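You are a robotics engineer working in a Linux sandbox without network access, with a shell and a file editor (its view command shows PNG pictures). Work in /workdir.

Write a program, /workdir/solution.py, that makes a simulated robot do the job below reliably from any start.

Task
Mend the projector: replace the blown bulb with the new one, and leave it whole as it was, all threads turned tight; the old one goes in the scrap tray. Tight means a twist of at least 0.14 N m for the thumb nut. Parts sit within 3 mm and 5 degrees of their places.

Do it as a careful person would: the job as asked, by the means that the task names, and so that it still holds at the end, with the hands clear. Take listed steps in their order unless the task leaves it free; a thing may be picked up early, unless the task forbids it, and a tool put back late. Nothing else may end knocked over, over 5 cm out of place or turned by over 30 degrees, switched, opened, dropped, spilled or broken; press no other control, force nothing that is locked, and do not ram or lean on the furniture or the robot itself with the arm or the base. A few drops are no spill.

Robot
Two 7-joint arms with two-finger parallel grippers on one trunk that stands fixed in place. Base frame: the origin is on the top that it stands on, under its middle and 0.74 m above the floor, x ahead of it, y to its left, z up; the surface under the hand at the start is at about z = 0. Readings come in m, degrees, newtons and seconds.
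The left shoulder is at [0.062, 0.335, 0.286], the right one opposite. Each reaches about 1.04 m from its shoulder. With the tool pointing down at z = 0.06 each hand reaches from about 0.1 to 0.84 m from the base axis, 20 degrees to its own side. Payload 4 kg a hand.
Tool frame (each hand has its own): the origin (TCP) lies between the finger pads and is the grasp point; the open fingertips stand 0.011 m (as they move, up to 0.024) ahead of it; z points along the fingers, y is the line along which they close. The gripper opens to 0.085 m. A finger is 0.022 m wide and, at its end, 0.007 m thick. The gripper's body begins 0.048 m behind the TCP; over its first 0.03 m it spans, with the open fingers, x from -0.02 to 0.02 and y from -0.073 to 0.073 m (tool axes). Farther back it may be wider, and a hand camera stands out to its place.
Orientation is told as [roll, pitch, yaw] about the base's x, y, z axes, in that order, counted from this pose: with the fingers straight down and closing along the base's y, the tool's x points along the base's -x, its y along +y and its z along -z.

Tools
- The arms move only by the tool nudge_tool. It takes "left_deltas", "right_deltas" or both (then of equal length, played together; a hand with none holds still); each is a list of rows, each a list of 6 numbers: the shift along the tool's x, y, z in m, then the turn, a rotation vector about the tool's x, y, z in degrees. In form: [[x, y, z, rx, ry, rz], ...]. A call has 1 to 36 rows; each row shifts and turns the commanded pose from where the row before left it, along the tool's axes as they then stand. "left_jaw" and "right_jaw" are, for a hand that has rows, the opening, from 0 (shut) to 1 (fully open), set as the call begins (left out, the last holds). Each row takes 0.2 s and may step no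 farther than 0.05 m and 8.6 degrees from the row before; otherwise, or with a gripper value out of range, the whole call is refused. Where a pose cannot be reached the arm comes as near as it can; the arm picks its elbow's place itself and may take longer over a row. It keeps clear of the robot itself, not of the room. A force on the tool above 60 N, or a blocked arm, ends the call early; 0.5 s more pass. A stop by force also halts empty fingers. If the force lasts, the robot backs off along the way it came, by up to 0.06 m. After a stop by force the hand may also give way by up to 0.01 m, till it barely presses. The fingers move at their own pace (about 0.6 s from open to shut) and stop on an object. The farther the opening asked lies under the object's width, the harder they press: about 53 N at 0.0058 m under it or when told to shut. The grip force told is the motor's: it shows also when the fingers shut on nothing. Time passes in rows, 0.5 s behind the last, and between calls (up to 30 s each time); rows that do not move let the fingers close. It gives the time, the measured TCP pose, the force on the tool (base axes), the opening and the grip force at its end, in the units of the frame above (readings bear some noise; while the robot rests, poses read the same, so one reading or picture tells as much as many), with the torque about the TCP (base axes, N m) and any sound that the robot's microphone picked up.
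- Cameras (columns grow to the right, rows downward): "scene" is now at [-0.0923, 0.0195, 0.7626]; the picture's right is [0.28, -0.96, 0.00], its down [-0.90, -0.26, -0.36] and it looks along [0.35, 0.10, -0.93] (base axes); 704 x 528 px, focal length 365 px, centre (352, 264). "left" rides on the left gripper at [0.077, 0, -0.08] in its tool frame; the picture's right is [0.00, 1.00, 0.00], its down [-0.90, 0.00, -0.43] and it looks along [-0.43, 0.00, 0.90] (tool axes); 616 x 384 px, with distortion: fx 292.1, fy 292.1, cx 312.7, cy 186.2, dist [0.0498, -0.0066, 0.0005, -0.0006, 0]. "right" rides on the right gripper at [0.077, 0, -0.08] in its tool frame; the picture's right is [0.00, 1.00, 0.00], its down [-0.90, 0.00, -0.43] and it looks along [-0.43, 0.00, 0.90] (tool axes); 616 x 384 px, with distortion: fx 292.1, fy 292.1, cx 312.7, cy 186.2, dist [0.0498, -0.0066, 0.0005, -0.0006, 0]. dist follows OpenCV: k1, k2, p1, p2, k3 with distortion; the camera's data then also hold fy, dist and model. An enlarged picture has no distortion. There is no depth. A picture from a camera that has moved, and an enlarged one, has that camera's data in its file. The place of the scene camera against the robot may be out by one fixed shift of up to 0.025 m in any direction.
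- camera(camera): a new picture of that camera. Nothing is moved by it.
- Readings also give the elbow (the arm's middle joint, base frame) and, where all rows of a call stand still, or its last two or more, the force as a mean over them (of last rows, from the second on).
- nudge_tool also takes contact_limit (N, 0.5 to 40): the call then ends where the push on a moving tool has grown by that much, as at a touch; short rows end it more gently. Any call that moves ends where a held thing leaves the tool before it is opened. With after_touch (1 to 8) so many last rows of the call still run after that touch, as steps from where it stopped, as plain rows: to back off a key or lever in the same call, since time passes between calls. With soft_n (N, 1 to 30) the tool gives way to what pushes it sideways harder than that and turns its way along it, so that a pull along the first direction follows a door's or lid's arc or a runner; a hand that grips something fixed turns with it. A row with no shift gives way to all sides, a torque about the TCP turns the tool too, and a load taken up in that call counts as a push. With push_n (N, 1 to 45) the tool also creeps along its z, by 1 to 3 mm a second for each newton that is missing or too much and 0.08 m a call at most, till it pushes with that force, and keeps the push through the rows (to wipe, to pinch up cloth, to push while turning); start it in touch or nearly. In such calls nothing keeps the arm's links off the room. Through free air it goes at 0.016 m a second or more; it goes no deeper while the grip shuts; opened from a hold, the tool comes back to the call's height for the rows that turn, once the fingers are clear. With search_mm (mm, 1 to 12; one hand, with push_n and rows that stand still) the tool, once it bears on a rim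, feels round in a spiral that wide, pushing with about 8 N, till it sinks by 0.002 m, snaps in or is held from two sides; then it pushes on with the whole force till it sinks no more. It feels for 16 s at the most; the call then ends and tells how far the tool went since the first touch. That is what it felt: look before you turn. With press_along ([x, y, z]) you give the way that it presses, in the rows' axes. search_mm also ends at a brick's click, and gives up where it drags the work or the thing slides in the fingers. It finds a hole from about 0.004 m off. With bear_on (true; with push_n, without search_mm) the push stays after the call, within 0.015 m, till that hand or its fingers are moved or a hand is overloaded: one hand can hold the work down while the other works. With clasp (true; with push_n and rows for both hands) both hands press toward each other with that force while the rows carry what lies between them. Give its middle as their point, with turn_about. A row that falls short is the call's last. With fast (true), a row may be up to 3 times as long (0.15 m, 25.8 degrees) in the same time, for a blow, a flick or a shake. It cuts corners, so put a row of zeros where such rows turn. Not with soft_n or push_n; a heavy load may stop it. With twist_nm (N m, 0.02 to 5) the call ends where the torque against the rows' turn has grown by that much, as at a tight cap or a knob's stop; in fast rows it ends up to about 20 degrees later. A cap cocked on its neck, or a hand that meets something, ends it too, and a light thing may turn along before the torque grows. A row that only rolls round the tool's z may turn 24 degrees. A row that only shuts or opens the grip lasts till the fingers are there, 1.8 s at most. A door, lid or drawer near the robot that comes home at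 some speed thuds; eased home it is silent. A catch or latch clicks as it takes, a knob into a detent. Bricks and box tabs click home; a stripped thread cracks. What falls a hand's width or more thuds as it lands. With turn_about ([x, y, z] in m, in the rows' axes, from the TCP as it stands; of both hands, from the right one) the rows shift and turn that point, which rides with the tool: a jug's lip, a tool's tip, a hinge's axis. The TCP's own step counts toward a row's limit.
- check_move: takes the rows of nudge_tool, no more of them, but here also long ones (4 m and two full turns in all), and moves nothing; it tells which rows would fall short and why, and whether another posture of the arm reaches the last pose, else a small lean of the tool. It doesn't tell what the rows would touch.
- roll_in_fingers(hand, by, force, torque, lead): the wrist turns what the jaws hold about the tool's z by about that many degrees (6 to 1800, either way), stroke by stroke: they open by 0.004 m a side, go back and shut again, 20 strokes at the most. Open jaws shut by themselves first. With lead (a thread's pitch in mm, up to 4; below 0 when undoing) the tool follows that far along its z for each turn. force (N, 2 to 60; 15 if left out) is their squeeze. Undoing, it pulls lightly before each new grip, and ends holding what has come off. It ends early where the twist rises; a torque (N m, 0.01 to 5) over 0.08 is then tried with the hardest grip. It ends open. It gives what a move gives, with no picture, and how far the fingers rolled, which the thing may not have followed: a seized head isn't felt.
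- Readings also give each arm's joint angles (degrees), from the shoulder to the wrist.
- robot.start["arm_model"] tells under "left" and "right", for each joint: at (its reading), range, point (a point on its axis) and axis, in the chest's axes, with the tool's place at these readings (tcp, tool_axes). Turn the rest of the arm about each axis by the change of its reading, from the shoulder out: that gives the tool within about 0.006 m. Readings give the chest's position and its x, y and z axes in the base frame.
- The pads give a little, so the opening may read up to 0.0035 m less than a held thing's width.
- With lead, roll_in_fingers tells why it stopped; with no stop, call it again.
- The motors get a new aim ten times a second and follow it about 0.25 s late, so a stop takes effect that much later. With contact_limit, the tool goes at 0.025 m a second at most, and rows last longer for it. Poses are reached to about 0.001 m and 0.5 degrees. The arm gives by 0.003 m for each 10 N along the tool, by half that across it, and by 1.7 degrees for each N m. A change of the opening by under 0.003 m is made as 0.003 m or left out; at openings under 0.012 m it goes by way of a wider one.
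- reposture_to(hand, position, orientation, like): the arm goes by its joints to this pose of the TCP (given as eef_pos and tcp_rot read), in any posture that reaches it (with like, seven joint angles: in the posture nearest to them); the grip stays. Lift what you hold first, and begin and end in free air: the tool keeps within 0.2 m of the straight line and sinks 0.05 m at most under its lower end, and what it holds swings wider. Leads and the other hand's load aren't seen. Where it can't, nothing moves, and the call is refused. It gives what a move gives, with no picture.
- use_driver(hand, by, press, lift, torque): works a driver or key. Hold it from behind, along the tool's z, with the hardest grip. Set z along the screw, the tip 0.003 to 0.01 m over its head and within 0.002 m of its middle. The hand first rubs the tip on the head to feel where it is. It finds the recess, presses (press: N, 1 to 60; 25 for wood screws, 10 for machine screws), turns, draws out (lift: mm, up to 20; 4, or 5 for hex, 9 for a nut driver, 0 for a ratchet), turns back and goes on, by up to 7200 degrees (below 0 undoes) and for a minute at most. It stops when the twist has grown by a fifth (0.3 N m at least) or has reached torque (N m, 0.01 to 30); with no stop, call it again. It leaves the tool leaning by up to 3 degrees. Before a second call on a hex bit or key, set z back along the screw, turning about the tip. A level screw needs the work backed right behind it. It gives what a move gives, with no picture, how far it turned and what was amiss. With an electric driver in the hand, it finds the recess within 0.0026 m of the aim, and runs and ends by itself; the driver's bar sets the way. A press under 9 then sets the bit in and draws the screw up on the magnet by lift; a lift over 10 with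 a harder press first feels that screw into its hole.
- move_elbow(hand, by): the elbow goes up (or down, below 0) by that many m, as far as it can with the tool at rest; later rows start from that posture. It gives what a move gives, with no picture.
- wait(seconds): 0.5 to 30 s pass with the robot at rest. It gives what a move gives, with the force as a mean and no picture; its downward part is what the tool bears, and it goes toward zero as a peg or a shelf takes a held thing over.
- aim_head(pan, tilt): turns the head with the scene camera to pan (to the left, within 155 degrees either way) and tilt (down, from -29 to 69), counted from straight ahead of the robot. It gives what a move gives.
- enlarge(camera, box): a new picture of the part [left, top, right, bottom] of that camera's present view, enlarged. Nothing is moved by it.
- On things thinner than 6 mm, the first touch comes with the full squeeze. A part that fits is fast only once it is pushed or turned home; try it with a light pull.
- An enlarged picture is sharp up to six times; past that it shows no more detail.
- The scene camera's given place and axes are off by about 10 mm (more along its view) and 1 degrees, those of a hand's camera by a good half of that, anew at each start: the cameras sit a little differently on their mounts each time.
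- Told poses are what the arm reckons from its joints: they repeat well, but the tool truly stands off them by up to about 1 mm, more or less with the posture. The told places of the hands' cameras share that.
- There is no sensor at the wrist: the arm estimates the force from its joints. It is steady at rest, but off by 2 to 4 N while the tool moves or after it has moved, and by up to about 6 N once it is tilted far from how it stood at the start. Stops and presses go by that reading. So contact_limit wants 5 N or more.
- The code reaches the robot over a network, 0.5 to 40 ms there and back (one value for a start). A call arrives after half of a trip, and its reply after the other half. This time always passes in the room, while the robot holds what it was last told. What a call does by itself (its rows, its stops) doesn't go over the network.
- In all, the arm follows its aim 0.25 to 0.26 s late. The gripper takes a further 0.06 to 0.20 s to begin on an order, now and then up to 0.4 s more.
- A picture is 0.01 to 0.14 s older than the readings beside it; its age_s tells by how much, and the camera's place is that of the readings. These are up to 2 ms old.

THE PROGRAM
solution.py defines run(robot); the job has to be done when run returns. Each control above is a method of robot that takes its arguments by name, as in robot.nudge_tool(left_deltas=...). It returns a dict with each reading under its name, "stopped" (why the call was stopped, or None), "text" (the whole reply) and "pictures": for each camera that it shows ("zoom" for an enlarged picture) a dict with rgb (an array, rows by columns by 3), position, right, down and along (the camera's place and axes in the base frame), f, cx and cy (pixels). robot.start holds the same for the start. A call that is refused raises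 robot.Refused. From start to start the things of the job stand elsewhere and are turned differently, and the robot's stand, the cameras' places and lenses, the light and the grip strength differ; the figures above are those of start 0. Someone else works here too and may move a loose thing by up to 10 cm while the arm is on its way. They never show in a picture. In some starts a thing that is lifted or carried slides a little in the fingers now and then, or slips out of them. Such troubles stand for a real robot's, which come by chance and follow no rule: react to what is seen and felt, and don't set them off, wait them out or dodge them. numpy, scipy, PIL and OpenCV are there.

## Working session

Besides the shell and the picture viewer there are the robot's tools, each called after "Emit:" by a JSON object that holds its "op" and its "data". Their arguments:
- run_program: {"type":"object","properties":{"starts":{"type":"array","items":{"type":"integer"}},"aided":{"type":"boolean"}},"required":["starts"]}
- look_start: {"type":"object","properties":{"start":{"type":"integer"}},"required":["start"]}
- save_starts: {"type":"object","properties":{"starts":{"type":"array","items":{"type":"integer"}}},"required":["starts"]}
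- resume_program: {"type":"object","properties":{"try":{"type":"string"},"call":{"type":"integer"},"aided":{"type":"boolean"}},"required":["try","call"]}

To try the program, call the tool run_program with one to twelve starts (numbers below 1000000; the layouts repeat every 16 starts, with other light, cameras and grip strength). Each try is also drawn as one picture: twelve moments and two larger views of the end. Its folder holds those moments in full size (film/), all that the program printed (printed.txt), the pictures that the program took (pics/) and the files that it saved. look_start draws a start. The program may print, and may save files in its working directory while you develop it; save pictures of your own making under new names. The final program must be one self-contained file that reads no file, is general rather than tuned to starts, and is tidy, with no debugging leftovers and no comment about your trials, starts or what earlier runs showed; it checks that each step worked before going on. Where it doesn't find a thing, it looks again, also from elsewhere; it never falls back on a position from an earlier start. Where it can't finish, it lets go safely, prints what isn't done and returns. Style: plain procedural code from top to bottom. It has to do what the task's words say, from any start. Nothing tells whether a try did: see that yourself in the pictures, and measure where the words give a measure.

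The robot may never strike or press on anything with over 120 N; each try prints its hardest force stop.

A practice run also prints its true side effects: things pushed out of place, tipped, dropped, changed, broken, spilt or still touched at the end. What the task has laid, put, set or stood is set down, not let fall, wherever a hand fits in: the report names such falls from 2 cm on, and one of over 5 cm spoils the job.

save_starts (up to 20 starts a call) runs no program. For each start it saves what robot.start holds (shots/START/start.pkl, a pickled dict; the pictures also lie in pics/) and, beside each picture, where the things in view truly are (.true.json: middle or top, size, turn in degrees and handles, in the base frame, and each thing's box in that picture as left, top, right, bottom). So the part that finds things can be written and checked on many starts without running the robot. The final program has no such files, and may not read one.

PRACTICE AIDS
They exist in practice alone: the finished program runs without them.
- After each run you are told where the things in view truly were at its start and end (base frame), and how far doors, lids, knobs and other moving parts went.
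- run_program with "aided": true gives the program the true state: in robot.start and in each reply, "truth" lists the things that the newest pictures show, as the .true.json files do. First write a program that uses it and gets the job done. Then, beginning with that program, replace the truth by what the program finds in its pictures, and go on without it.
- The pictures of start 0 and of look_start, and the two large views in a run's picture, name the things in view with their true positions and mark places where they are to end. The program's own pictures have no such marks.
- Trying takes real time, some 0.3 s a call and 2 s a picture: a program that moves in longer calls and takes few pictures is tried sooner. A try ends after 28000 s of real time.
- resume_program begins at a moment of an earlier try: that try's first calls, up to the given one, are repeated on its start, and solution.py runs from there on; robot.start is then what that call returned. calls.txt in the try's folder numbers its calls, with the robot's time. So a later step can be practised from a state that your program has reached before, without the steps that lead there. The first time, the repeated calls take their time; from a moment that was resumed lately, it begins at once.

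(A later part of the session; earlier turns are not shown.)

```bash
cd /workdir && ls && wc -l dev/*.py && cat mk.sh && cat dev/z_hook.py
```

```text
dev
dev_bak1
dev_bak2
lg.sh
log.txt
mk.sh
mont.py
pics
pm.py
runs
shots
snaps.pkl
solution.py
start0
tw.py
   263 dev/a_motion.py
    37 dev/b0_view.py
    63 dev/b1_fit.py
   127 dev/b_things.py
   337 dev/c_sight.py
   372 dev/d_plan.py
    22 dev/e1.py
    24 dev/e2.py
    44 dev/e3.py
    46 dev/e4.py
    16 dev/e5.py
    32 dev/e6.py
    60 dev/e7.py
    21 dev/e8.py
   688 dev/e_job.py
    16 dev/geo.py
    26 dev/kin0.py
    49 dev/lib0.py
    38 dev/lib1.py
     5 dev/m1.py
    61 dev/off.py
    14 dev/t1.py
    25 dev/t10.py
    28 dev/t11.py
    15 dev/t12.py
    12 dev/t13.py
    19 dev/t14.py
    15 dev/t15.py
    28 dev/t16.py
    14 dev/t17.py
    21 dev/t18.py
     7 dev/t19.py
    53 dev/t2.py
    16 dev/t20.py
    14 dev/t21.py
    20 dev/t22.py
    15 dev/t23.py
    35 dev/t24.py
    14 dev/t25.py
    16 dev/t26.py
    15 dev/t27.py
    18 dev/t28.py
    20 dev/t29.py
    29 dev/t3.py
    17 dev/t4.py
    17 dev/t5.py
    22 dev/t6.py
    11 dev/t7.py
    14 dev/t8.py
    59 dev/t9.py
    18 dev/t_fk.py
    13 dev/t_ik.py
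    47 dev/x_collect.py
    25 dev/x_collect2.py
    34 dev/x_nut.py
    75 dev/z_hook.py
  3162 total
#!/bin/bash
cd /workdir/dev
if [ "$1" = final ]; then cat a_motion.py b_things.py c_sight.py d_plan.py e_job.py > ../solution.py; else cat a_motion.py b_things.py c_sight.py d_plan.py e_job.py z_hook.py > ../solution.py; fi
cd ..; python -c "import solution" && python -m pyflakes solution.py 2>/dev/null; wc -l solution.py


# ---- development logging
import sys, time, traceback
LOG = open('log.txt', 'w', buffering=1)
def log(*a): print(*a, file=LOG)
np.set_printoptions(precision=4, suppress=True, linewidth=200)
PIC = [0]; TRUTH = {}
NAMES = {'hood': 'lamp hood', 'new bulb': 'new bulb', 'old bulb': 'blown', 'front nut': 'thumb nut', 'rear nut': 'thumb nut', 'tray': 'scrap tray', 'holder': 'bulb holder'}
def true_of(name, near):
    c = [t for t in TRUTH.get('now', []) if NAMES.get(name, '?') in t['name'] and 'centre' in t and not t['name'].startswith('goal')]
    return min(c, key=lambda t: np.linalg.norm(np.array(t['centre']) - near), default=None)
def compare(tag, name, pose):
    t = true_of(name, pose[:3, 3])
    if t: log('      TRUE', tag, name, 'true-mine mm', ((np.array(t['centre']) - pose[:3, 3]) * 1e3).round(1), 'yaw', t.get('yaw'), 'tilt', t.get('tilt'), 'mine yaw %.0f tilt %.0f' % (bearing(pose[:3, 0]) if upright(pose) else bearing(-pose[:3, 2]), np.degrees(np.arccos(np.clip(pose[2, 2], -1, 1)))))
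import pickle
SNAPF = open('snaps.pkl', 'wb')
def SNAP(n, cam, st, r):
    pickle.dump({'n': n, 'camera': cam, 'stack': st, 'where': dict(where), 'mounted': set(mounted), 'truth': r.get('truth'), 'rig': {k: ({a: b for a, b in v.items() if a not in ('pictures', 'text', 'truth')} if k == 'now' else v) for k, v in rig.items() if k != 'robot'}, 'room': dict(room) if st.endswith('calibrate>look') and not TRUTH.setdefault('room', []) and not TRUTH['room'].append(1) else None}, SNAPF); SNAPF.flush()
def command(name, **a):
    st = [f.name for f in traceback.extract_stack()[:-1]]
    st = st[len(st) - st[::-1].index('attempt'):] if 'attempt' in st else st[-2:]
    st = '>'.join(n for n in st if n not in ('play', 'move', '<genexpr>', 'reposture', 'wrapped'))
    try: r = getattr(rig['robot'], name)(**a)
    except rig['robot'].Refused as e:
        log('REFUSED', st, name, a if name != 'nudge_tool' else '', e); raise
    if 'clock' in r: rig['now'] = r
    if name in ('camera', 'enlarge'):
        PIC[0] += 1; TRUTH['now'] = r.get('truth') or []
        log('   pic %d %s %s %s' % (PIC[0], name, a['camera'], st))
        SNAP(PIC[0], a['camera'], st, r)
        if rig['load']: compare('load', rig['load']['name'], measured(rig['load']['hand']) @ rig['load']['hold'])
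        return r
    h = a.get('hand') or next((h for h in SIDE if h + '_deltas' in a), rig['hand'] or 'left')
    extra = [l for l in r['text'].split('\n') if not l.startswith(('left_', 'right_', 'clock', 'chest', 'head', 'left joints', 'right joints', 'stopped', 'truth'))]
    log('%6.1f %s %s %s %s F%s M%.2f w%.1f g%.0f q%s %s %s' % (r['clock'], st, h[0], (reading(h, 'eef_pos') * 1e3).round(1).tolist(), reading(h, 'tcp_rot').tolist(), reading(h, 'wrist_force').round().astype(int).tolist(), reading(h, 'moment')[2], 1e3 * reading(h, 'gripper_width'), reading(h, 'grasp_force'), reading(h, 'joint angles').round().astype(int).tolist(), ('STOP ' + r['stopped'][:110]) if r['stopped'] else '', ' ; '.join(extra)[:220]))
    return r
def hook(fname, after):
    f = globals()[fname]
    def wrapped(*a, **k):
        r = f(*a, **k); after(r, *a, **k); return r
    globals()[fname] = wrapped
def _sight(r, view, name):
    log('      sight', name, 'moved', (row_between(np.linalg.inv(r) @ where[name], where[name]) * [1e3, 1e3, 1e3, 1, 1, 1]).round(1), 'like %.2f' % likeness(view, name, where[name])); compare('sight', name, where[name])
hook('sight', _sight)
def _seek(r, view, name):
    log('      seek', name, view['camera'], None if r is None else r[:3, 3].round(3))
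    if r is not None: compare('seek', name, r)
hook('seek', _seek)
def _sp(r, view):
    p = where['projector']; q = fit([view], 'projector', p, p, (0.005, 0.005, 0, 0, 0, 2))
    log('      projector fit', (row_between(p, q)[[0, 1, 5]] * [1e3, 1e3, 1]).round(1), 'like %.2f' % likeness(view, 'projector', q))
hook('sight_projector', _sp)
hook('fit_projector', lambda r, v, *a, **k: log('      CAL', v[0]['camera'], len(v), (rig['camera error'][v[0]['camera']] * [1e3, 1e3, 1e3, 1, 1, 1]).round(2), r[:2, 3].round(4), round(bearing(r[:3, 0]), 2)))
hook('lower', lambda r, *a: log('      LOWER', rig['load']['name'], round(r * 1e3, 1)))
hook('watch_load', lambda r: compare('watched', rig['load']['name'], measured(rig['load']['hand']) @ rig['load']['hold']) if rig['load']['name'] == 'hood' else None)
_seated = seated
def seated(hand, name):
    look(hand); a = true_of(name, home(name)[:3, 3])
    if a and PROBE:
        start = aim(hand); set_jaws(hand, 0); spin(hand, 40, per_row=8); set_jaws(hand, 0.031); look(hand); b = true_of(name, home(name)[:3, 3]); rig['aim'][hand] = measured(hand); move(hand, start)
        log('      PROBE nut turned further by', (a['yaw'] - b['yaw'] + 180) % 360 - 180, 'z', a['centre'][2])
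    return _seated(hand, name)
PROBE = True
hook('turning_room', lambda r, *a: log('      ARC', r))
_attempt = attempt
def attempt(action, *a):
    log('=== STEP', action.__name__, *a)
    def wrapped(*b):
        try: return action(*b)
        except (RuntimeError, rig['robot'].Refused) as e:
            log('!!! TROUBLE', e); raise
    try: return _attempt(wrapped, *a)
    except Exception:
        log(traceback.format_exc()); print(traceback.format_exc()[-250:]); raise SystemExit(0)
```

```bash
cd /workdir && cat dev/a_motion.py dev/b_things.py
```

```text
"""Mend the projector: nuts off, hood off, old bulb to the tray, new bulb in, hood on, nuts tight.

Lengths are in m, angles in degrees, and poses are 4 x 4 matrices in the base frame.
A step that goes wrong raises RuntimeError; it is then begun again from a fresh look.
"""
import heapq
import itertools

import cv2
import numpy as np
from scipy.optimize import least_squares
from scipy.spatial.distance import cdist
from scipy.spatial.transform import Rotation

# ----------------------------------------------------------------------------- poses

FINGERS_DOWN = np.diag([1.0, -1.0, -1.0, 1.0])
HALF_TURN = np.diag([-1.0, -1.0, 1.0, 1.0])


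def shift(x=0.0, y=0.0, z=0.0):
    pose = np.eye(4)
    pose[:3, 3] = x, y, z
    return pose


def turn(axis, degrees):
    i, j = {"x": (1, 2), "y": (2, 0), "z": (0, 1)}[axis]
    cos, sin = np.cos(np.radians(degrees)), np.sin(np.radians(degrees))
    pose = np.eye(4)
    pose[i, i], pose[i, j], pose[j, i], pose[j, j] = cos, -sin, sin, cos
    return pose


def step(row):
    """The pose change of a row: a shift, then a rotation vector."""
    pose = shift(*row[:3])
    pose[:3, :3] = cv2.Rodrigues(np.radians(np.array(row[3:], float)))[0]
    return pose


def row_between(first, second):
    change = np.linalg.inv(first) @ second
    return np.r_[change[:3, 3], Rotation.from_matrix(change[:3, :3]).as_rotvec(degrees=True)]


def apply(pose, points):
    return np.asarray(points) @ pose[:3, :3].T + pose[:3, 3]


def bearing(vector):
    return np.degrees(np.arctan2(vector[1], vector[0]))


def distance(first, second):
    return np.linalg.norm(first[:3, 3] - second[:3, 3])


def raised(pose, height):
    return shift(z=height) @ pose


def tool_pose(point, heading, lean=0.0):
    """Fingers down at a point, the camera toward the heading; a lean above 0 lowers the camera."""
    return shift(*point) @ turn("z", heading) @ turn("y", lean) @ FINGERS_DOWN


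# ----------------------------------------------------------------------------- the arms

SIDE = {"left": 1, "right": -1}
UPPER_ARM, FOREARM, WRIST_TO_TCP = 0.421, 0.3145, 0.3095
JOINT_LIMITS = np.array([170, 120, 170, 142, 170, 113, 170])
FULL_OPENING = 0.085

rig = {}


def shoulder(hand):
    return np.array([0.06, 0.33 * SIDE[hand], 0.286])


def other(hand):
    return "left" if hand == "right" else "right"


def outward(hand, point):
    """The heading at which the last joint is in the middle of its range."""
    return bearing(np.asarray(point)[:2] - shoulder(hand)[:2])


def links(hand, joints):
    """Elbow, wrist and tool pose at these joint angles."""
    side = SIDE[hand]
    elbow = (shift(*shoulder(hand)) @ turn("z", -side * joints[0]) @ turn("y", joints[1])
             @ shift(z=UPPER_ARM))
    wrist = elbow @ turn("z", side * joints[2]) @ turn("y", joints[3]) @ shift(z=FOREARM)
    tool = (wrist @ turn("z", side * joints[4]) @ turn("y", joints[5]) @ turn("z", side * joints[6])
            @ shift(z=WRIST_TO_TCP) @ HALF_TURN)
    return elbow[:3, 3], wrist[:3, 3], tool


def posture(hand, pose, like=np.zeros(7)):
    """Joint angles for a tool pose with the elbow straight up, or None if it is out of reach."""
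    span = pose[:3, 3] - WRIST_TO_TCP * pose[:3, 2] - shoulder(hand)
    length = np.linalg.norm(span)
    if not 0.2 < length < UPPER_ARM + FOREARM - 0.015 or np.hypot(span[0], span[1]) < 0.1:
        return None
    bend = np.arccos((length ** 2 - UPPER_ARM ** 2 - FOREARM ** 2) / (2 * UPPER_ARM * FOREARM))
    tip = np.arccos(span[2] / length) - np.arcsin(FOREARM * np.sin(bend) / length)
    swing, tip, bend = bearing(span), np.degrees(tip), np.degrees(bend)
    hand_turn = (turn("z", swing) @ turn("y", tip + bend)).T @ pose @ HALF_TURN
    options = []
    for flip in (0, 180):
        roll = (bearing(hand_turn[:3, 2]) + flip + 180) % 360 - 180
        rest = turn("z", -roll) @ hand_turn
        pitch = np.degrees(np.arctan2(rest[0, 2], rest[2, 2]))
        spin = bearing((turn("y", -pitch) @ rest)[:3, 0])
        side = SIDE[hand]
        joints = np.array([-side * swing, tip, 0, bend, side * roll, pitch, side * spin])
        if abs(swing) < 125 and (np.abs(joints) < JOINT_LIMITS).all():
            options.append(joints)
    return min(options, key=lambda q: abs(q[4]) + 0.5 * abs(q[4] - like[4]), default=None)


def fingertip(width):
    """How far the fingertips stand ahead of the TCP at this opening."""
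    return np.sqrt(0.0572 ** 2 - (width / 2 - 0.005) ** 2) - 0.0328


def finger_balls(width):
    """Balls (x, y, z, radius) in the tool frame that cover both fingers."""
    pad, tip = width / 2, fingertip(width)
    quarter = [(0.0075, pad + 0.0035, tip - 0.0035, 0.005), (0.0075, pad + 0.0035, tip - 0.012, 0.005),
               (0.0075, pad + 0.005, tip - 0.022, 0.007), (0.0065, pad + 0.01, tip - 0.036, 0.011),
               (0.0065, pad + 0.0255, tip - 0.051, 0.011), (0.013, pad + 0.006, tip - 0.048, 0.011),
               (0.005, pad / 2 + 0.04, -0.056, 0.016), (0.004, 0.054, -0.078, 0.02)]
    return np.array([(a * x, b * y, z, r) for x, y, z, r in quarter for a in (1, -1) for b in (1, -1)])


HAND_BALLS = np.array([
    (0, 0.02, -0.073, 0.029), (0, -0.02, -0.073, 0.029), (0, 0, -0.11, 0.048), (0, 0, -0.15, 0.052),
    (-0.04, 0, -0.107, 0.033), (0.072, 0.01, -0.092, 0.031), (0.072, -0.01, -0.092, 0.031),
    (0.048, 0.025, -0.175, 0.036), (0.048, -0.025, -0.175, 0.036), (0, 0, -0.2, 0.058),
    (0, 0, -0.25, 0.06), (0, 0, -0.31, 0.068)])
MAST_BALLS = np.array([(-0.01 - 0.105 * t, 0, 0.13 + 0.47 * t, 0.03) for t in np.linspace(-0.1, 1.1, 20)]
                      + [(-0.11, 0, 0.76, 0.1)])


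def placed(pose, balls):
    return np.c_[apply(pose, balls[:, :3]), balls[:, 3]]


def rod(start, end, radius, count):
    return np.c_[np.linspace(start, end, count), np.full(count, radius)]


def column_balls(hand):
    return rod(shoulder(hand) * [1, 1, 0], shoulder(hand), 0.048, 13)


def arm_balls(hand, joints):
    elbow, wrist, _ = links(hand, joints)
    return np.r_[rod(shoulder(hand), elbow, 0.068, 8), rod(elbow, wrist, 0.064, 6)]


def robot_balls(hand):
    """Balls that cover one whole arm as it stands."""
    gripper = np.r_[HAND_BALLS, finger_balls(reading(hand, "gripper_width"))]
    return np.r_[column_balls(hand), arm_balls(hand, reading(hand, "joint angles")),
                 placed(measured(hand), gripper)]


# ----------------------------------------------------------------------------- commands


def command(name, **arguments):
    reply = getattr(rig["robot"], name)(**arguments)
    if "clock" in reply:
        rig["now"] = reply
    return reply


def reading(hand, name):
    return np.array(rig["now"][hand + "_" + name])


def measured(hand):
    pose = shift(*reading(hand, "eef_pos"))
    angles = Rotation.from_euler("xyz", reading(hand, "tcp_rot"), degrees=True)
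    pose[:3, :3] = angles.as_matrix() @ np.diag([-1.0, 1.0, -1.0])
    return pose


def aim(hand):
    """The pose that the hand was last told to take."""
    return rig["aim"][hand]


def rows_through(hand, poses):
    """Rows from the present aim through these poses, as finely rounded as the robot takes them."""
    rows, at = [], aim(hand)
    for pose in poses:
        row = row_between(at, pose)
        rows.append(np.r_[row[:3].round(4), row[3:].round(1)].tolist())
        at = at @ step(rows[-1])
    return rows, at


def stopped_as_asked(hand, reply):
    """True for a stop by a touch that was asked for; any other stop is a trouble."""
    why = reply["stopped"] or ("out of reach" if "out of reach" in reply["text"] else None)
    if why:
        rig["aim"][hand] = measured(hand)
        if "asked" not in why:
            raise RuntimeError("the %s hand stopped: %s" % (hand, why))
    return bool(why)


def play(hand, poses, width=None, **limits):
    """Move through the poses, a row each. Returns whether one of the limits ended the move."""
    for first in range(0, len(poses), 36):
        rows, end = rows_through(hand, poses[first:first + 36])
        arguments = {hand + "_deltas": rows, **limits}
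        if width is not None:
            arguments[hand + "_jaw"] = float(np.clip(width / FULL_OPENING, 0, 1))
        reply = command("nudge_tool", **arguments)
        rig["aim"][hand] = end
        if stopped_as_asked(hand, reply):
            return True
    return False


def line(first, second, stride=0.03, sweep=8.0):
    row = row_between(first, second)
    count = int(np.ceil(max(1, np.linalg.norm(row[:3]) / stride, np.linalg.norm(row[3:]) / sweep)))
    return [first @ step(row * (i + 1) / count) for i in range(count)]


def move(hand, pose, width=None, stride=0.03, **limits):
    return play(hand, line(aim(hand), pose, stride), width, **limits)


def set_jaws(hand, width):
    play(hand, [aim(hand)], width)
    return float(reading(hand, "gripper_width"))


def spin(hand, degrees, advance=0.0, width=None, per_row=12.0, **limits):
    """Turn about the tool's z while advancing along it; the jaws are set before the turn."""
    count = int(np.ceil(abs(degrees) / per_row))
    parts = np.arange(0 if width is not None else 1, count + 1) / count
    poses = [aim(hand) @ shift(z=advance * part) @ turn("z", degrees * part) for part in parts]
    return play(hand, poses, width, **limits)


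def reposture(hand, pose, joints):
    angles = Rotation.from_matrix(pose[:3, :3] @ np.diag([-1.0, 1.0, -1.0])).as_euler("xyz", degrees=True)
    reply = command("reposture_to", hand=hand, position=pose[:3, 3].round(4).tolist(),
                    orientation=angles.round(2).tolist(), like=joints.round(1).tolist())
    rig["aim"][hand] = pose
    stopped_as_asked(hand, reply)


# ----------------------------------------------------------------------------- the things
# A shape has a frame at its middle, z along its axis (the projector's is on the table under the
# hood, x toward the lens). Its "parts" are convex coloured pieces to find it by, "outlines" and
# "details" serve to fit it, and "blocks" are the boxes that the robot has to keep clear of.


def box(x, y, z):
    return np.array(list(itertools.product(x, y, z)), float)


def turned(*profile, x=0.0):
    """The points of a round part about a vertical axis, from pairs of radius and height."""
    angles = np.linspace(0, 2 * np.pi, 24, endpoint=False)
    return np.array([(x + r * np.cos(a), r * np.sin(a), z) for r, z in profile for a in angles])


def solid(half, parts, details=(), **more):
    blocks = np.array([[(-h, h) for h in half]])
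    return {"half": half, "parts": parts, "outlines": parts, "details": list(details), "blocks": blocks, **more}


DECK, HOOD_TOP, POST_TOP, SOCKET_TOP, TRAY_FLOOR = 0.078, 0.148, 0.159, 0.092, 0.004
PITCH, THREAD = 0.001, 0.006
BULB_BASE = (turned((0.0097, -0.03), (0.0097, -0.0115)), "brass")
BULB_GLASS = turned((0.0105, -0.0115), (0.0125, -0.007), (0.0125, 0.0205))
BULB_CAP = turned((0.0125, 0.0205), (0.0122, 0.0235), (0.009, 0.0275), (0.003, 0.03))
BULB = {"width": 0.025, "pinch": 0.011, "waist": 0.007, "round": True}
TRAY_OUTLINE = np.concatenate([turned((0.011, 0.014), (0.006, -0.014)) + corner
                               for corner in box((-0.054, 0.054), (-0.039, 0.039), (0,))])

KNURL, COLLAR = turned((0.0112, -0.0035), (0.0112, 0.0073)), turned((0.0076, -0.0075), (0.0076, -0.0035))
NUT = solid((0.011, 0.011, 0.0075), [(KNURL, "brass"), (COLLAR, "brass")],
            [(turned((0.0033, z)), "dark") for z in (0.0072, -0.0072)], outlines=[(np.r_[KNURL, COLLAR], "brass")],
            width=0.0218, pinch=0.0065, waist=0.0, round=True)
NEW_BULB = solid((0.0125, 0.0125, 0.03), [(BULB_CAP, "blue"), BULB_BASE, (BULB_GLASS, "grey")], **BULB)
OLD_BULB = solid((0.0125, 0.0125, 0.03), [BULB_BASE, (np.r_[turned((0.0105, -0.0115)), BULB_CAP], "dark")], **BULB)
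HOOD = solid((0.052, 0.027, 0.035), [(box((-0.052, 0.052), (-0.027, 0.027), (-0.035, 0.035)), "teal")],
             [(box((x - 0.0017, x + 0.0017), (-0.0164, 0.0164), (0.0354,)), "slot")
              for x in 0.0015 + 0.0097 * np.arange(-2.5, 3)],
             width=0.054, pinch=0.013, round=False)
HOLDER = solid((0.025, 0.025, 0.009), [(box((-0.025, 0.025), (-0.025, 0.025), (-0.009, 0.009)), "brass")],
               round=False)
TRAY = solid((0.065, 0.05, 0.014), [(TRAY_OUTLINE, "red")], round=False, blocks=np.array([
    [(-0.065, -0.057), (-0.05, 0.05), (-0.014, 0.014)], [(0.057, 0.065), (-0.05, 0.05), (-0.014, 0.014)],
    [(-0.065, 0.065), (-0.05, -0.042), (-0.014, 0.014)], [(-0.065, 0.065), (0.042, 0.05), (-0.014, 0.014)],
    [(-0.065, 0.065), (-0.05, 0.05), (-0.014, TRAY_FLOOR - 0.014)]]))
CASE = [(box((-0.0812, -0.0628), (0.0478, 0.0606), (0.080, 0.083)), "red"),
        (box((-0.094, 0.141), (-0.074, 0.074), (0, DECK - 0.001)), "grey")]
PROJECTOR = {
    "parts": CASE, "outlines": CASE, "details": [], "round": False,
    "blocks": np.array([
        [(-0.095, 0.142), (-0.075, 0.075), (0, DECK)], [(0.1, 0.108), (-0.07, 0.07), (0, 0.137)],
        [(0.108, 0.193), (-0.036, 0.036), (0.07, 0.146)], [(-0.084, -0.06), (0.046, 0.062), (0, 0.088)],
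        [(0.0425, 0.0475), (0.0175, 0.0225), (0, POST_TOP)],
        [(-0.0475, -0.0425), (-0.0225, -0.0175), (0, POST_TOP)],
        [(0.019, 0.027), (-0.017, 0.017), (0, 0.13)], [(-0.04, -0.03), (-0.017, 0.017), (0, 0.13)]])}
SOCKET_RING = (turned((0.0158, DECK), (0.0158, SOCKET_TOP - 0.001), x=-0.008), "light")
MAST_BLOCKS = np.array([[(-0.055, 0.055), (-0.055, 0.055), (0, 0.06)], [(-0.1, 0.072), (-0.03, 0.03), (0, 0.115)]])

SHAPES = {"projector": PROJECTOR, "hood": HOOD, "front nut": NUT, "rear nut": NUT, "old bulb": OLD_BULB,
          "new bulb": NEW_BULB, "tray": TRAY, "holder": HOLDER}
HOMES = {"hood": shift(0, 0, 0.113), "front nut": shift(0.0452, 0.0201, 0.1555),
         "rear nut": shift(-0.0452, -0.0201, 0.1555), "old bulb": shift(-0.008, 0, 0.108),
         "new bulb": shift(-0.008, 0, 0.108)}
NUTS = ("front nut", "rear nut")

where = {}
mounted = set()


def home(name):
    return where["projector"] @ HOMES[name]


def upright(pose):
    return pose[2, 2] > 0.8


def hull_points(name):
    return np.concatenate([points for points, _ in SHAPES[name]["parts"]])


def pieces(name, kind):
    """The parts, outlines or details of a thing; the projector's take in what is mounted on it in sight."""
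    own = list(SHAPES[name][kind])
    if name == "projector":
        riders = [rider for rider in ("hood",) + NUTS if rider in mounted]
        own = [(apply(HOMES[rider], points), colour)
               for rider in riders for points, colour in SHAPES[rider][kind]] + own
        if kind == "details" and "hood" not in mounted:
            own.append(SOCKET_RING)
    return own


def within(name, point, half_x, half_y, middle=0.0):
    if name not in where:
        return False
    x, y, _ = apply(np.linalg.inv(where[name]), point)
    return abs(x - middle) < half_x and abs(y) < half_y


def ground(name, point):
    """The height of the surface on which a loose thing would rest at a point."""
    if name in ("projector", "tray", "holder"):
        return 0.0
    if name != "hood" and within("hood", point, 0.052, 0.027):
        return where["hood"][2, 3] + HOOD["half"][2]
    if within("projector", point, 0.118, 0.075, 0.0235):
        return DECK
    return TRAY_FLOOR if within("tray", point, 0.06, 0.045) else 0.0


def resting_poses(name):
    """The ways in which a thing can rest with its middle over the origin."""
    shape = SHAPES[name]
    if name == "projector":
        return [turn("z", yaw) for yaw in range(0, 360, 10)]
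    x, y, z = shape["half"]
    standing, on_end, upside_down = shift(z=z), shift(z=x) @ turn("y", 90), shift(z=z) @ turn("y", 180)
    if shape["round"]:
        return [standing] + [upside_down] * (shape is NUT) + [turn("z", yaw) @ on_end for yaw in range(0, 360, 20)]
    if name == "hood":
        attitudes = (standing, on_end, upside_down, shift(z=y) @ turn("x", 90))
        return [turn("z", yaw) @ attitude for attitude in attitudes for yaw in range(0, 360, 15)]
    return [turn("z", yaw) @ standing for yaw in range(0, 180, 15)]
```

```bash
cd /workdir && cat dev/c_sight.py
```

```text
# ----------------------------------------------------------------------------- pictures

CONTRAST = {"teal": 0.2, "slot": 0.12, "red": 0.25, "brass": 0.2, "blue": 0.15, "grey": 0.12, "dark": 0.2,
            "light": 0.15}
WOOD = (0.195, 0.465)
SURE = 0.48


def colour_cast(red, yellow, light):
    """How far the commonest warm colour in a wide picture is from that of the wooden table."""
    warm = (light > 3.8) & (light < 5.2)
    counts, reds, yellows = np.histogram2d(red[warm], yellow[warm], (40, 45), ((0, 0.4), (0.28, 0.73)))
    i, j = np.unravel_index(cv2.GaussianBlur(counts, (0, 0), 1.5).argmax(), counts.shape)
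    return np.float32(reds[i] - WOOD[0]), np.float32(yellows[j] - WOOD[1])


def make_view(camera, picture):
    """A picture as maps of how much each pixel has of each colour, and which pixels count as that colour."""
    mount = shift(*picture["position"])
    mount[:3, :3] = np.array([picture["right"], picture["down"], picture["along"]]).T
    r, g, b = cv2.split(np.log(cv2.GaussianBlur(picture["rgb"].astype(np.float32), (0, 0), 0.8) + 10))
    red, yellow, light = r - g, (r + g) / 2 - b, (r + g + b) / 3
    if camera not in rig["cast"]:
        rig["cast"][camera] = colour_cast(red, yellow, light)
    red, yellow = red - rig["cast"][camera][0], yellow - rig["cast"][camera][1]
    teal, brass = -0.75 * red - 0.5 * yellow, np.maximum(yellow, 12 * (r - np.log(238)))
    masks = {"teal": (red < -0.13) & (yellow < 0.03) & (red < 1.25 * yellow),
             "blue": (yellow < -0.12) & (red < -0.07) & (red >= 1.25 * yellow),
             "brass": (brass > 0.78) & (red < 0.5), "red": (red > 0.5) & (yellow < red + 0.1),
             "grey": (np.abs(red) < 0.14) & (np.abs(yellow - 0.05) < 0.25),
             "dark": (light < 4.5) & (np.abs(red - 0.1) < 0.3) & (np.abs(yellow) < 0.3),
             "wood": (np.abs(red - WOOD[0]) < 0.11) & (np.abs(yellow - WOOD[1] - 0.03) < 0.2)}
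    view = {"camera": camera, "mount": mount, "size": np.array(r.shape[::-1]), "focal": picture["f"],
            "centre": np.array([picture["cx"], picture["cy"]]),
            "dist": np.array(picture.get("dist", np.zeros(5)), float), "masks": masks,
            "teal": teal, "slot": -teal, "red": red, "brass": brass, "blue": -yellow,
            "grey": -np.abs(yellow), "dark": -light, "light": light}
    view["fingers"] = own_fingers(view)
    masks["dark"][view["fingers"]] = masks["grey"][view["fingers"]] = False
    return view


def own_fingers(view):
    """The pixels that may show the robot's fingers, which are dark and grey too."""
    canvas, eye = np.zeros(view["size"][::-1], np.uint8), camera_pose(view)
    for hand in SIDE:
        for ball in placed(measured(hand), finger_balls(reading(hand, "gripper_width"))):
            depth = (ball[:3] - eye[:3, 3]) @ eye[:3, 2]
            if depth > 1.5 * ball[3]:
                middle = project(view, ball[:3])[0].astype(int).tolist()
                cv2.circle(canvas, middle, int(ball[3] * view["focal"] / depth), 1, -1)
    return canvas > 0


def look(camera):
    return make_view(camera, command("camera", camera=camera)["pictures"][camera])


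def look_closer(view, point, times):
    """An enlarged picture about a point, from the camera of a view that has just been taken."""
    half = view["size"] / times / 2
    middle = np.clip(project(view, point)[0], half, view["size"] - half)
    edges = np.r_[middle - half, middle + half].round().astype(int).tolist()
    return make_view(view["camera"], command("enlarge", camera=view["camera"], box=edges)["pictures"]["zoom"])


def camera_pose(view):
    return view["mount"] @ step(rig["camera error"][view["camera"]])


def project(view, points):
    """The pixels of points; those behind the camera land far outside the picture."""
    pose = camera_pose(view)
    local = (np.atleast_2d(points) - pose[:3, 3]) @ pose[:3, :3]
    x, y = np.clip(local[:, :2] / np.maximum(local[:, 2:], 1e-3), -2.5, 2.5).T
    k1, k2, p1, p2, k3 = view["dist"]
    r2 = x * x + y * y
    gain = 1 + r2 * (k1 + r2 * (k2 + r2 * k3))
    bent = np.c_[x * gain + 2 * p1 * x * y + p2 * (r2 + 2 * x * x),
                 y * gain + 2 * p2 * x * y + p1 * (r2 + 2 * y * y)]
    return bent * view["focal"] + view["centre"]


def point_seen(view, pixel, height):
    """The point at a given height that shows at a pixel, or None."""
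    flat = ((np.asarray(pixel) - view["centre"]) / view["focal"]).reshape(1, 1, 2)
    pose = camera_pose(view)
    ray = pose[:3, :3] @ np.r_[cv2.undistortPoints(flat, np.eye(3), view["dist"]).ravel(), 1]
    if ray[2] > -0.15 or pose[2, 3] < height + 0.02:
        return None
    return pose[:3, 3] + ray * (height - pose[2, 3]) / ray[2]


def sample(image, pixels):
    grid = np.asarray(pixels, np.float32)
    return cv2.remap(image, grid[..., 0], grid[..., 1], cv2.INTER_LINEAR, borderMode=cv2.BORDER_REPLICATE)


def inside(view, pixels):
    return ((pixels > 2) & (pixels < view["size"] - 3)).all(axis=-1)


def paint(canvas, pixels, value):
    hull = cv2.convexHull(np.round(pixels * 8).astype(np.int32))
    cv2.fillConvexPoly(canvas, hull, int(value), cv2.LINE_8, 3)


# ----------------------------------------------------------------------------- fitting shapes to edges


def outline(view, points):
    """Points along the outline of a convex part in a picture, with their outward directions there."""
    pixels = project(view, points)
    hull = cv2.convexHull(pixels.astype(np.float32), returnPoints=False).ravel()
    sides = pixels[np.roll(hull, -1)] - pixels[hull]
    lengths = np.linalg.norm(sides, axis=1) + 1e-9
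    ends = np.cumsum(lengths)
    count = int(np.clip(ends[-1] / 3, 12, 120))
    along = (np.arange(count) + 0.5) * ends[-1] / count
    side = np.searchsorted(ends, along)
    share = ((ends[side] - along) / lengths[side])[:, None]
    spots = points[hull[side]] * share + points[np.roll(hull, -1)[side]] * (1 - share)
    return spots, sides[side][:, ::-1] * [1, -1] / lengths[side, None]


def find_edges(view, name, pose, reach):
    """Seek the edges of a thing across its outlines, as far as reach.

    Each row holds a point of the thing, the direction across the outline there, and how far
    along that direction the edge lies in the picture."""
    parts, eye = pieces(name, "outlines"), (np.linalg.inv(pose) @ camera_pose(view))[:3, 3]
    if reach < 0.0035:
        parts += [detail for detail in pieces(name, "details") if eye[2] / detail[0][0, 2] > 1.3]
    found = []
    for points, colour in parts:
        spots, normals = outline(view, apply(pose, points))
        pixels = project(view, spots)
        depth = np.linalg.norm(camera_pose(view)[:3, 3] - spots.mean(axis=0))
        span = float(np.clip(reach * view["focal"] / depth, 2.5, 40))
        offsets = np.arange(-np.ceil(span) - 1.5, np.ceil(span) + 2, 0.5)
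        profiles = sample(view[colour], pixels[:, None] + offsets[:, None] * normals[:, None])
        drop, offsets = (profiles[:, :-6] - profiles[:, 6:]) / CONTRAST[colour], offsets[3:-3]
        peaks = (drop[:, 1:-1] >= drop[:, :-2]) & (drop[:, 1:-1] > drop[:, 2:]) & (drop[:, 1:-1] > 1)
        merit = (1 + 0.2 * drop) * (1 - 0.4 * (offsets / np.ceil(span)) ** 2)
        best = np.argmax(merit[:, 1:-1] * peaks, axis=1) + 1
        before, top, after = (drop[np.arange(len(best)), best + k] for k in (-1, 0, 1))
        at = offsets[best] + 0.25 * (after - before) / np.maximum(2 * top - before - after, 1e-6)
        rows = np.c_[apply(np.linalg.inv(pose), spots), normals, (pixels * normals).sum(axis=1) + at]
        found.append(rows[peaks.any(axis=1) & inside(view, pixels)])
    return np.concatenate(found)


def misses(view, edges, pose, reach):
    """How far the outlines lie from the edges found, with wild ones weighed down."""
    if not len(edges):
        return np.zeros(0)
    off = (project(view, apply(pose, edges[:, :3])) * edges[:, 3:5]).sum(axis=1) - edges[:, 5]
    return np.sign(off) * np.sqrt(np.log1p((off / max(0.5, 300 * reach)) ** 2))


def settle(views, name, changed, count, reaches):
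    """Seek the amounts, none far from zero, for which the pose changed(amounts) lies best on the edges."""

    def all_misses(amounts, edges, reach):
        pose = changed(amounts)
        return np.concatenate([misses(view, found, pose, reach) for view, found in zip(views, edges)] + [amounts])

    amounts = np.zeros(count)
    for reach in reaches:
        edges = [find_edges(view, name, changed(amounts), reach) for view in views]
        amounts = least_squares(all_misses, amounts, args=(edges, reach), xtol=1e-4, ftol=1e-5).x
    return changed(amounts)


def fit(views, name, pose, frame, spread, reaches=(0.008, 0.005, 0.003, 0.0015)):
    """Move a thing onto its edges in some pictures. Spread tells how far it may be off along and
    about each axis of the frame; where that is zero, it stays."""
    free = np.flatnonzero(spread)
    local = np.linalg.inv(frame) @ pose

    def changed(amounts):
        row = np.zeros(6)
        row[free] = amounts * np.array(spread)[free]
        return frame @ step(row) @ local

    return settle(views, name, changed, len(free), reaches)


def fit_projector(views, pose, camera_too):
    """Find where the projector stands, and if asked how the camera sits on its mount, from several pictures."""
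    camera = views[0]["camera"]
    known = rig["camera error"][camera]
    spread = np.r_[camera_too * np.array([0.006, 0.006, 0.006, 0.6, 0.6, 0.6]), 0.05, 0.05, 20]

    def changed(amounts):
        values = amounts * spread
        rig["camera error"][camera] = known + values[:6]
        return pose @ shift(*values[6:8]) @ turn("z", values[8])

    return settle(views, "projector", changed, 9, (0.018, 0.012, 0.006, 0.003, 0.0015, 0.001)[0 if camera_too else 2:])


def fit_resting(views, name, pose):
    turns = 0 if SHAPES[name]["round"] and abs(pose[2, 2]) > 0.8 else 10
    return fit(views, name, pose, shift(*pose[:3, 3]), (0.01, 0.01, 0, 0, 0, turns))


# ----------------------------------------------------------------------------- finding things


def likeness(view, name, pose, lead=0.15):
    """How well the colours in a picture match a thing at this pose, from 0 to 1.
    Its first colour counts for a share of at least lead, however little of it would show."""
    parts = [(apply(pose, points), colour) for points, colour in pieces(name, "parts")]
    colours, eye = list(dict.fromkeys(colour for _, colour in parts)), camera_pose(view)[:3, 3]
    parts.sort(key=lambda part: -np.linalg.norm(part[0].mean(axis=0) - eye))
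    pixels = [project(view, points) for points, _ in parts]
    low, high = np.concatenate(pixels).min(axis=0), np.concatenate(pixels).max(axis=0)
    margin = 2 + min(0.3 * (high - low).min(), 20)
    low = np.clip(low - margin, 0, view["size"]).astype(int)
    high = np.clip(high + margin, 0, view["size"]).astype(int)
    if (high - low).min() < 4:
        return 0.0
    window = np.s_[low[1]:high[1], low[0]:high[0]]
    labels = np.zeros((high - low)[::-1], np.uint8)
    for corners, (_, colour) in zip(pixels, parts):
        paint(labels, corners - low, colours.index(colour) + 1)
    if not SHAPES[name]["round"]:
        labels[view["fingers"][window]] = len(colours) + 1
    areas, fits = [], []
    for label, colour in enumerate(colours, 1):
        drawn, seen = labels == label, view["masks"][colour][window] & (labels <= len(colours))
        either = drawn if colour == "grey" else drawn | seen
        areas.append(drawn.sum() + 1e-6)
        fits.append(np.sqrt((drawn & seen).sum() / max(either.sum(), 1)))
    shown = inside(view, np.concatenate(pixels)).mean()
    if name == "projector":
        return np.average(fits, weights=np.minimum(areas, 0.03 * sum(areas))) ** 2 * min(1, 0.3 + 1.4 * shown)
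    around = view["masks"]["wood"][window][labels == 0]
    setting = min(1, 0.4 + 2 * around.mean()) if ground(name, pose[:3, 3]) == 0 and len(around) else 1
    whole = shown ** 2 if SHAPES[name]["round"] else min(1, 0.3 + 1.4 * shown)
    fits = np.maximum(fits, [0.5 if colour == "grey" else 0.02 for colour in colours])
    areas[0] = max(areas[0], lead * sum(areas))
    return np.exp(2 * np.average(np.log(fits), weights=areas)) * whole * setting


def spine(name, pose):
    return apply(pose, [(0, 0, z * SHAPES[name]["half"][2]) for z in (-0.7, 0, 0.7)])


def taken(name, pose):
    """Whether a pose is out of the robot's reach, or another thing is known to be there."""
    if min(np.linalg.norm(pose[:2, 3] - shoulder(hand)[:2]) for hand in SIDE) > 0.7:
        return True
    for neighbour, at in where.items():
        if neighbour not in (name, "projector", "tray", "hood") and SHAPES[name]["round"]:
            if cdist(spine(neighbour, at), spine(name, pose)).min() < SHAPES[neighbour]["half"][0] + 0.004:
                return True
    return sum(distance(pose, wrong) < 0.025 for wrong in rig["false leads"].get(name, [])) > 1


def patches(view, colour):
    """The largest patches of a colour, as their areas and middles."""
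    _, _, stats, middles = cv2.connectedComponentsWithStats(view["masks"][colour].astype(np.uint8))
    return sorted(zip(stats[1:, cv2.CC_STAT_AREA], middles[1:].tolist()), reverse=True)[:25]


def guesses(view, name, rests):
    """Poses in which a thing would explain one of the patches of its leading colours."""
    levels = (0.0, TRAY_FLOOR, DECK, HOOD_TOP, 2 * HOOD["half"][2])
    for points, colour in pieces(name, "parts")[:2 if "bulb" in name else 1]:
        for (area, pixel), level in itertools.product(patches(view, colour), levels):
            for rest in rests:
                lead = apply(rest, points.mean(axis=0))
                point = point_seen(view, pixel, level + lead[2])
                if point is None:
                    break
                pose = shift(*(point - lead)) @ rest
                if abs(ground(name, pose[:3, 3]) - level) > 0.002:
                    continue
                drawn = cv2.convexHull(project(view, apply(pose, points)).astype(np.float32))
                if not 0.08 * cv2.contourArea(drawn) < area < 2.5 * cv2.contourArea(drawn) + 10:
                    break
                if not taken(name, pose):
                    yield pose


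def matches(view, name, like=None):
    """The best matches for a thing in a picture, as likeness and pose, two at most from one place.
    Given a pose, only those count that have the same side up."""
    rests = [rest for rest in resting_poses(name) if like is None or np.allclose(rest[2, 1:3], like[2, 1:3], atol=0.3)]
    leads = []
    for pose in sorted(guesses(view, name, rests), key=lambda pose: -likeness(view, name, pose)):
        if len(leads) < 6 and sum(distance(pose, lead) < 0.04 for lead in leads) < 2:
            leads.append(pose)
    fitted = [fit_resting([view], name, pose) for pose in leads]
    return sorted(((likeness(view, name, pose), pose) for pose in fitted), key=lambda match: -match[0])


def seek(view, name):
    """The pose of a thing in a picture just taken, or None. What looks small is checked enlarged."""
    checked = []
    for score, pose in matches(view, name):
        times = min(5, distance(camera_pose(view), pose) / np.ptp(hull_points(name), axis=0).max() / 4)
        if times > 1.5 and score > 0.15 and all(distance(pose, seen) > 0.04 for seen in checked):
            checked.append(pose)
            score, pose = (matches(look_closer(view, pose[:3, 3], times), name) + [(0, None)])[0]
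        elif times > 1.5:
            continue
        if score > SURE:
            return pose
    return None




def attitude_seen(views, name, point):
    """The pose that best explains pictures from several sides of a nut or the hood near a point."""

    def mean_likeness(pose):
        return np.mean([likeness(view, name, pose) for view in views])

    def merit(pose):
        return mean_likeness(pose) * sum(len(find_edges(view, name, pose, 0.0007)) for view in views)

    poses = [shift(*point[:2], ground(name, point)) @ rest for rest in resting_poses(name)]
    if name == "hood":
        poses = [fit(views, name, pose, shift(*pose[:3, 3]), (0.01, 0.01, 0.005, 4, 4, 10), (0.015, 0.008, 0.004))
                 for pose in sorted(poses, key=mean_likeness)[-12:]]
        best = max(poses, key=mean_likeness)
        poses = [fit(views, name, pose, pose, (0.003, 0.003, 0.003, 2, 2, 2), (0.003, 0.0015))
                 for pose in (best @ turn("x", x) @ turn("z", z) for x in (0, 180) for z in (0, 180))]
    else:
        poses = [fit_resting(views, name, pose) for pose in poses + [raised(home(nut), THREAD) for nut in NUTS]]
    return max(poses, key=merit)
```

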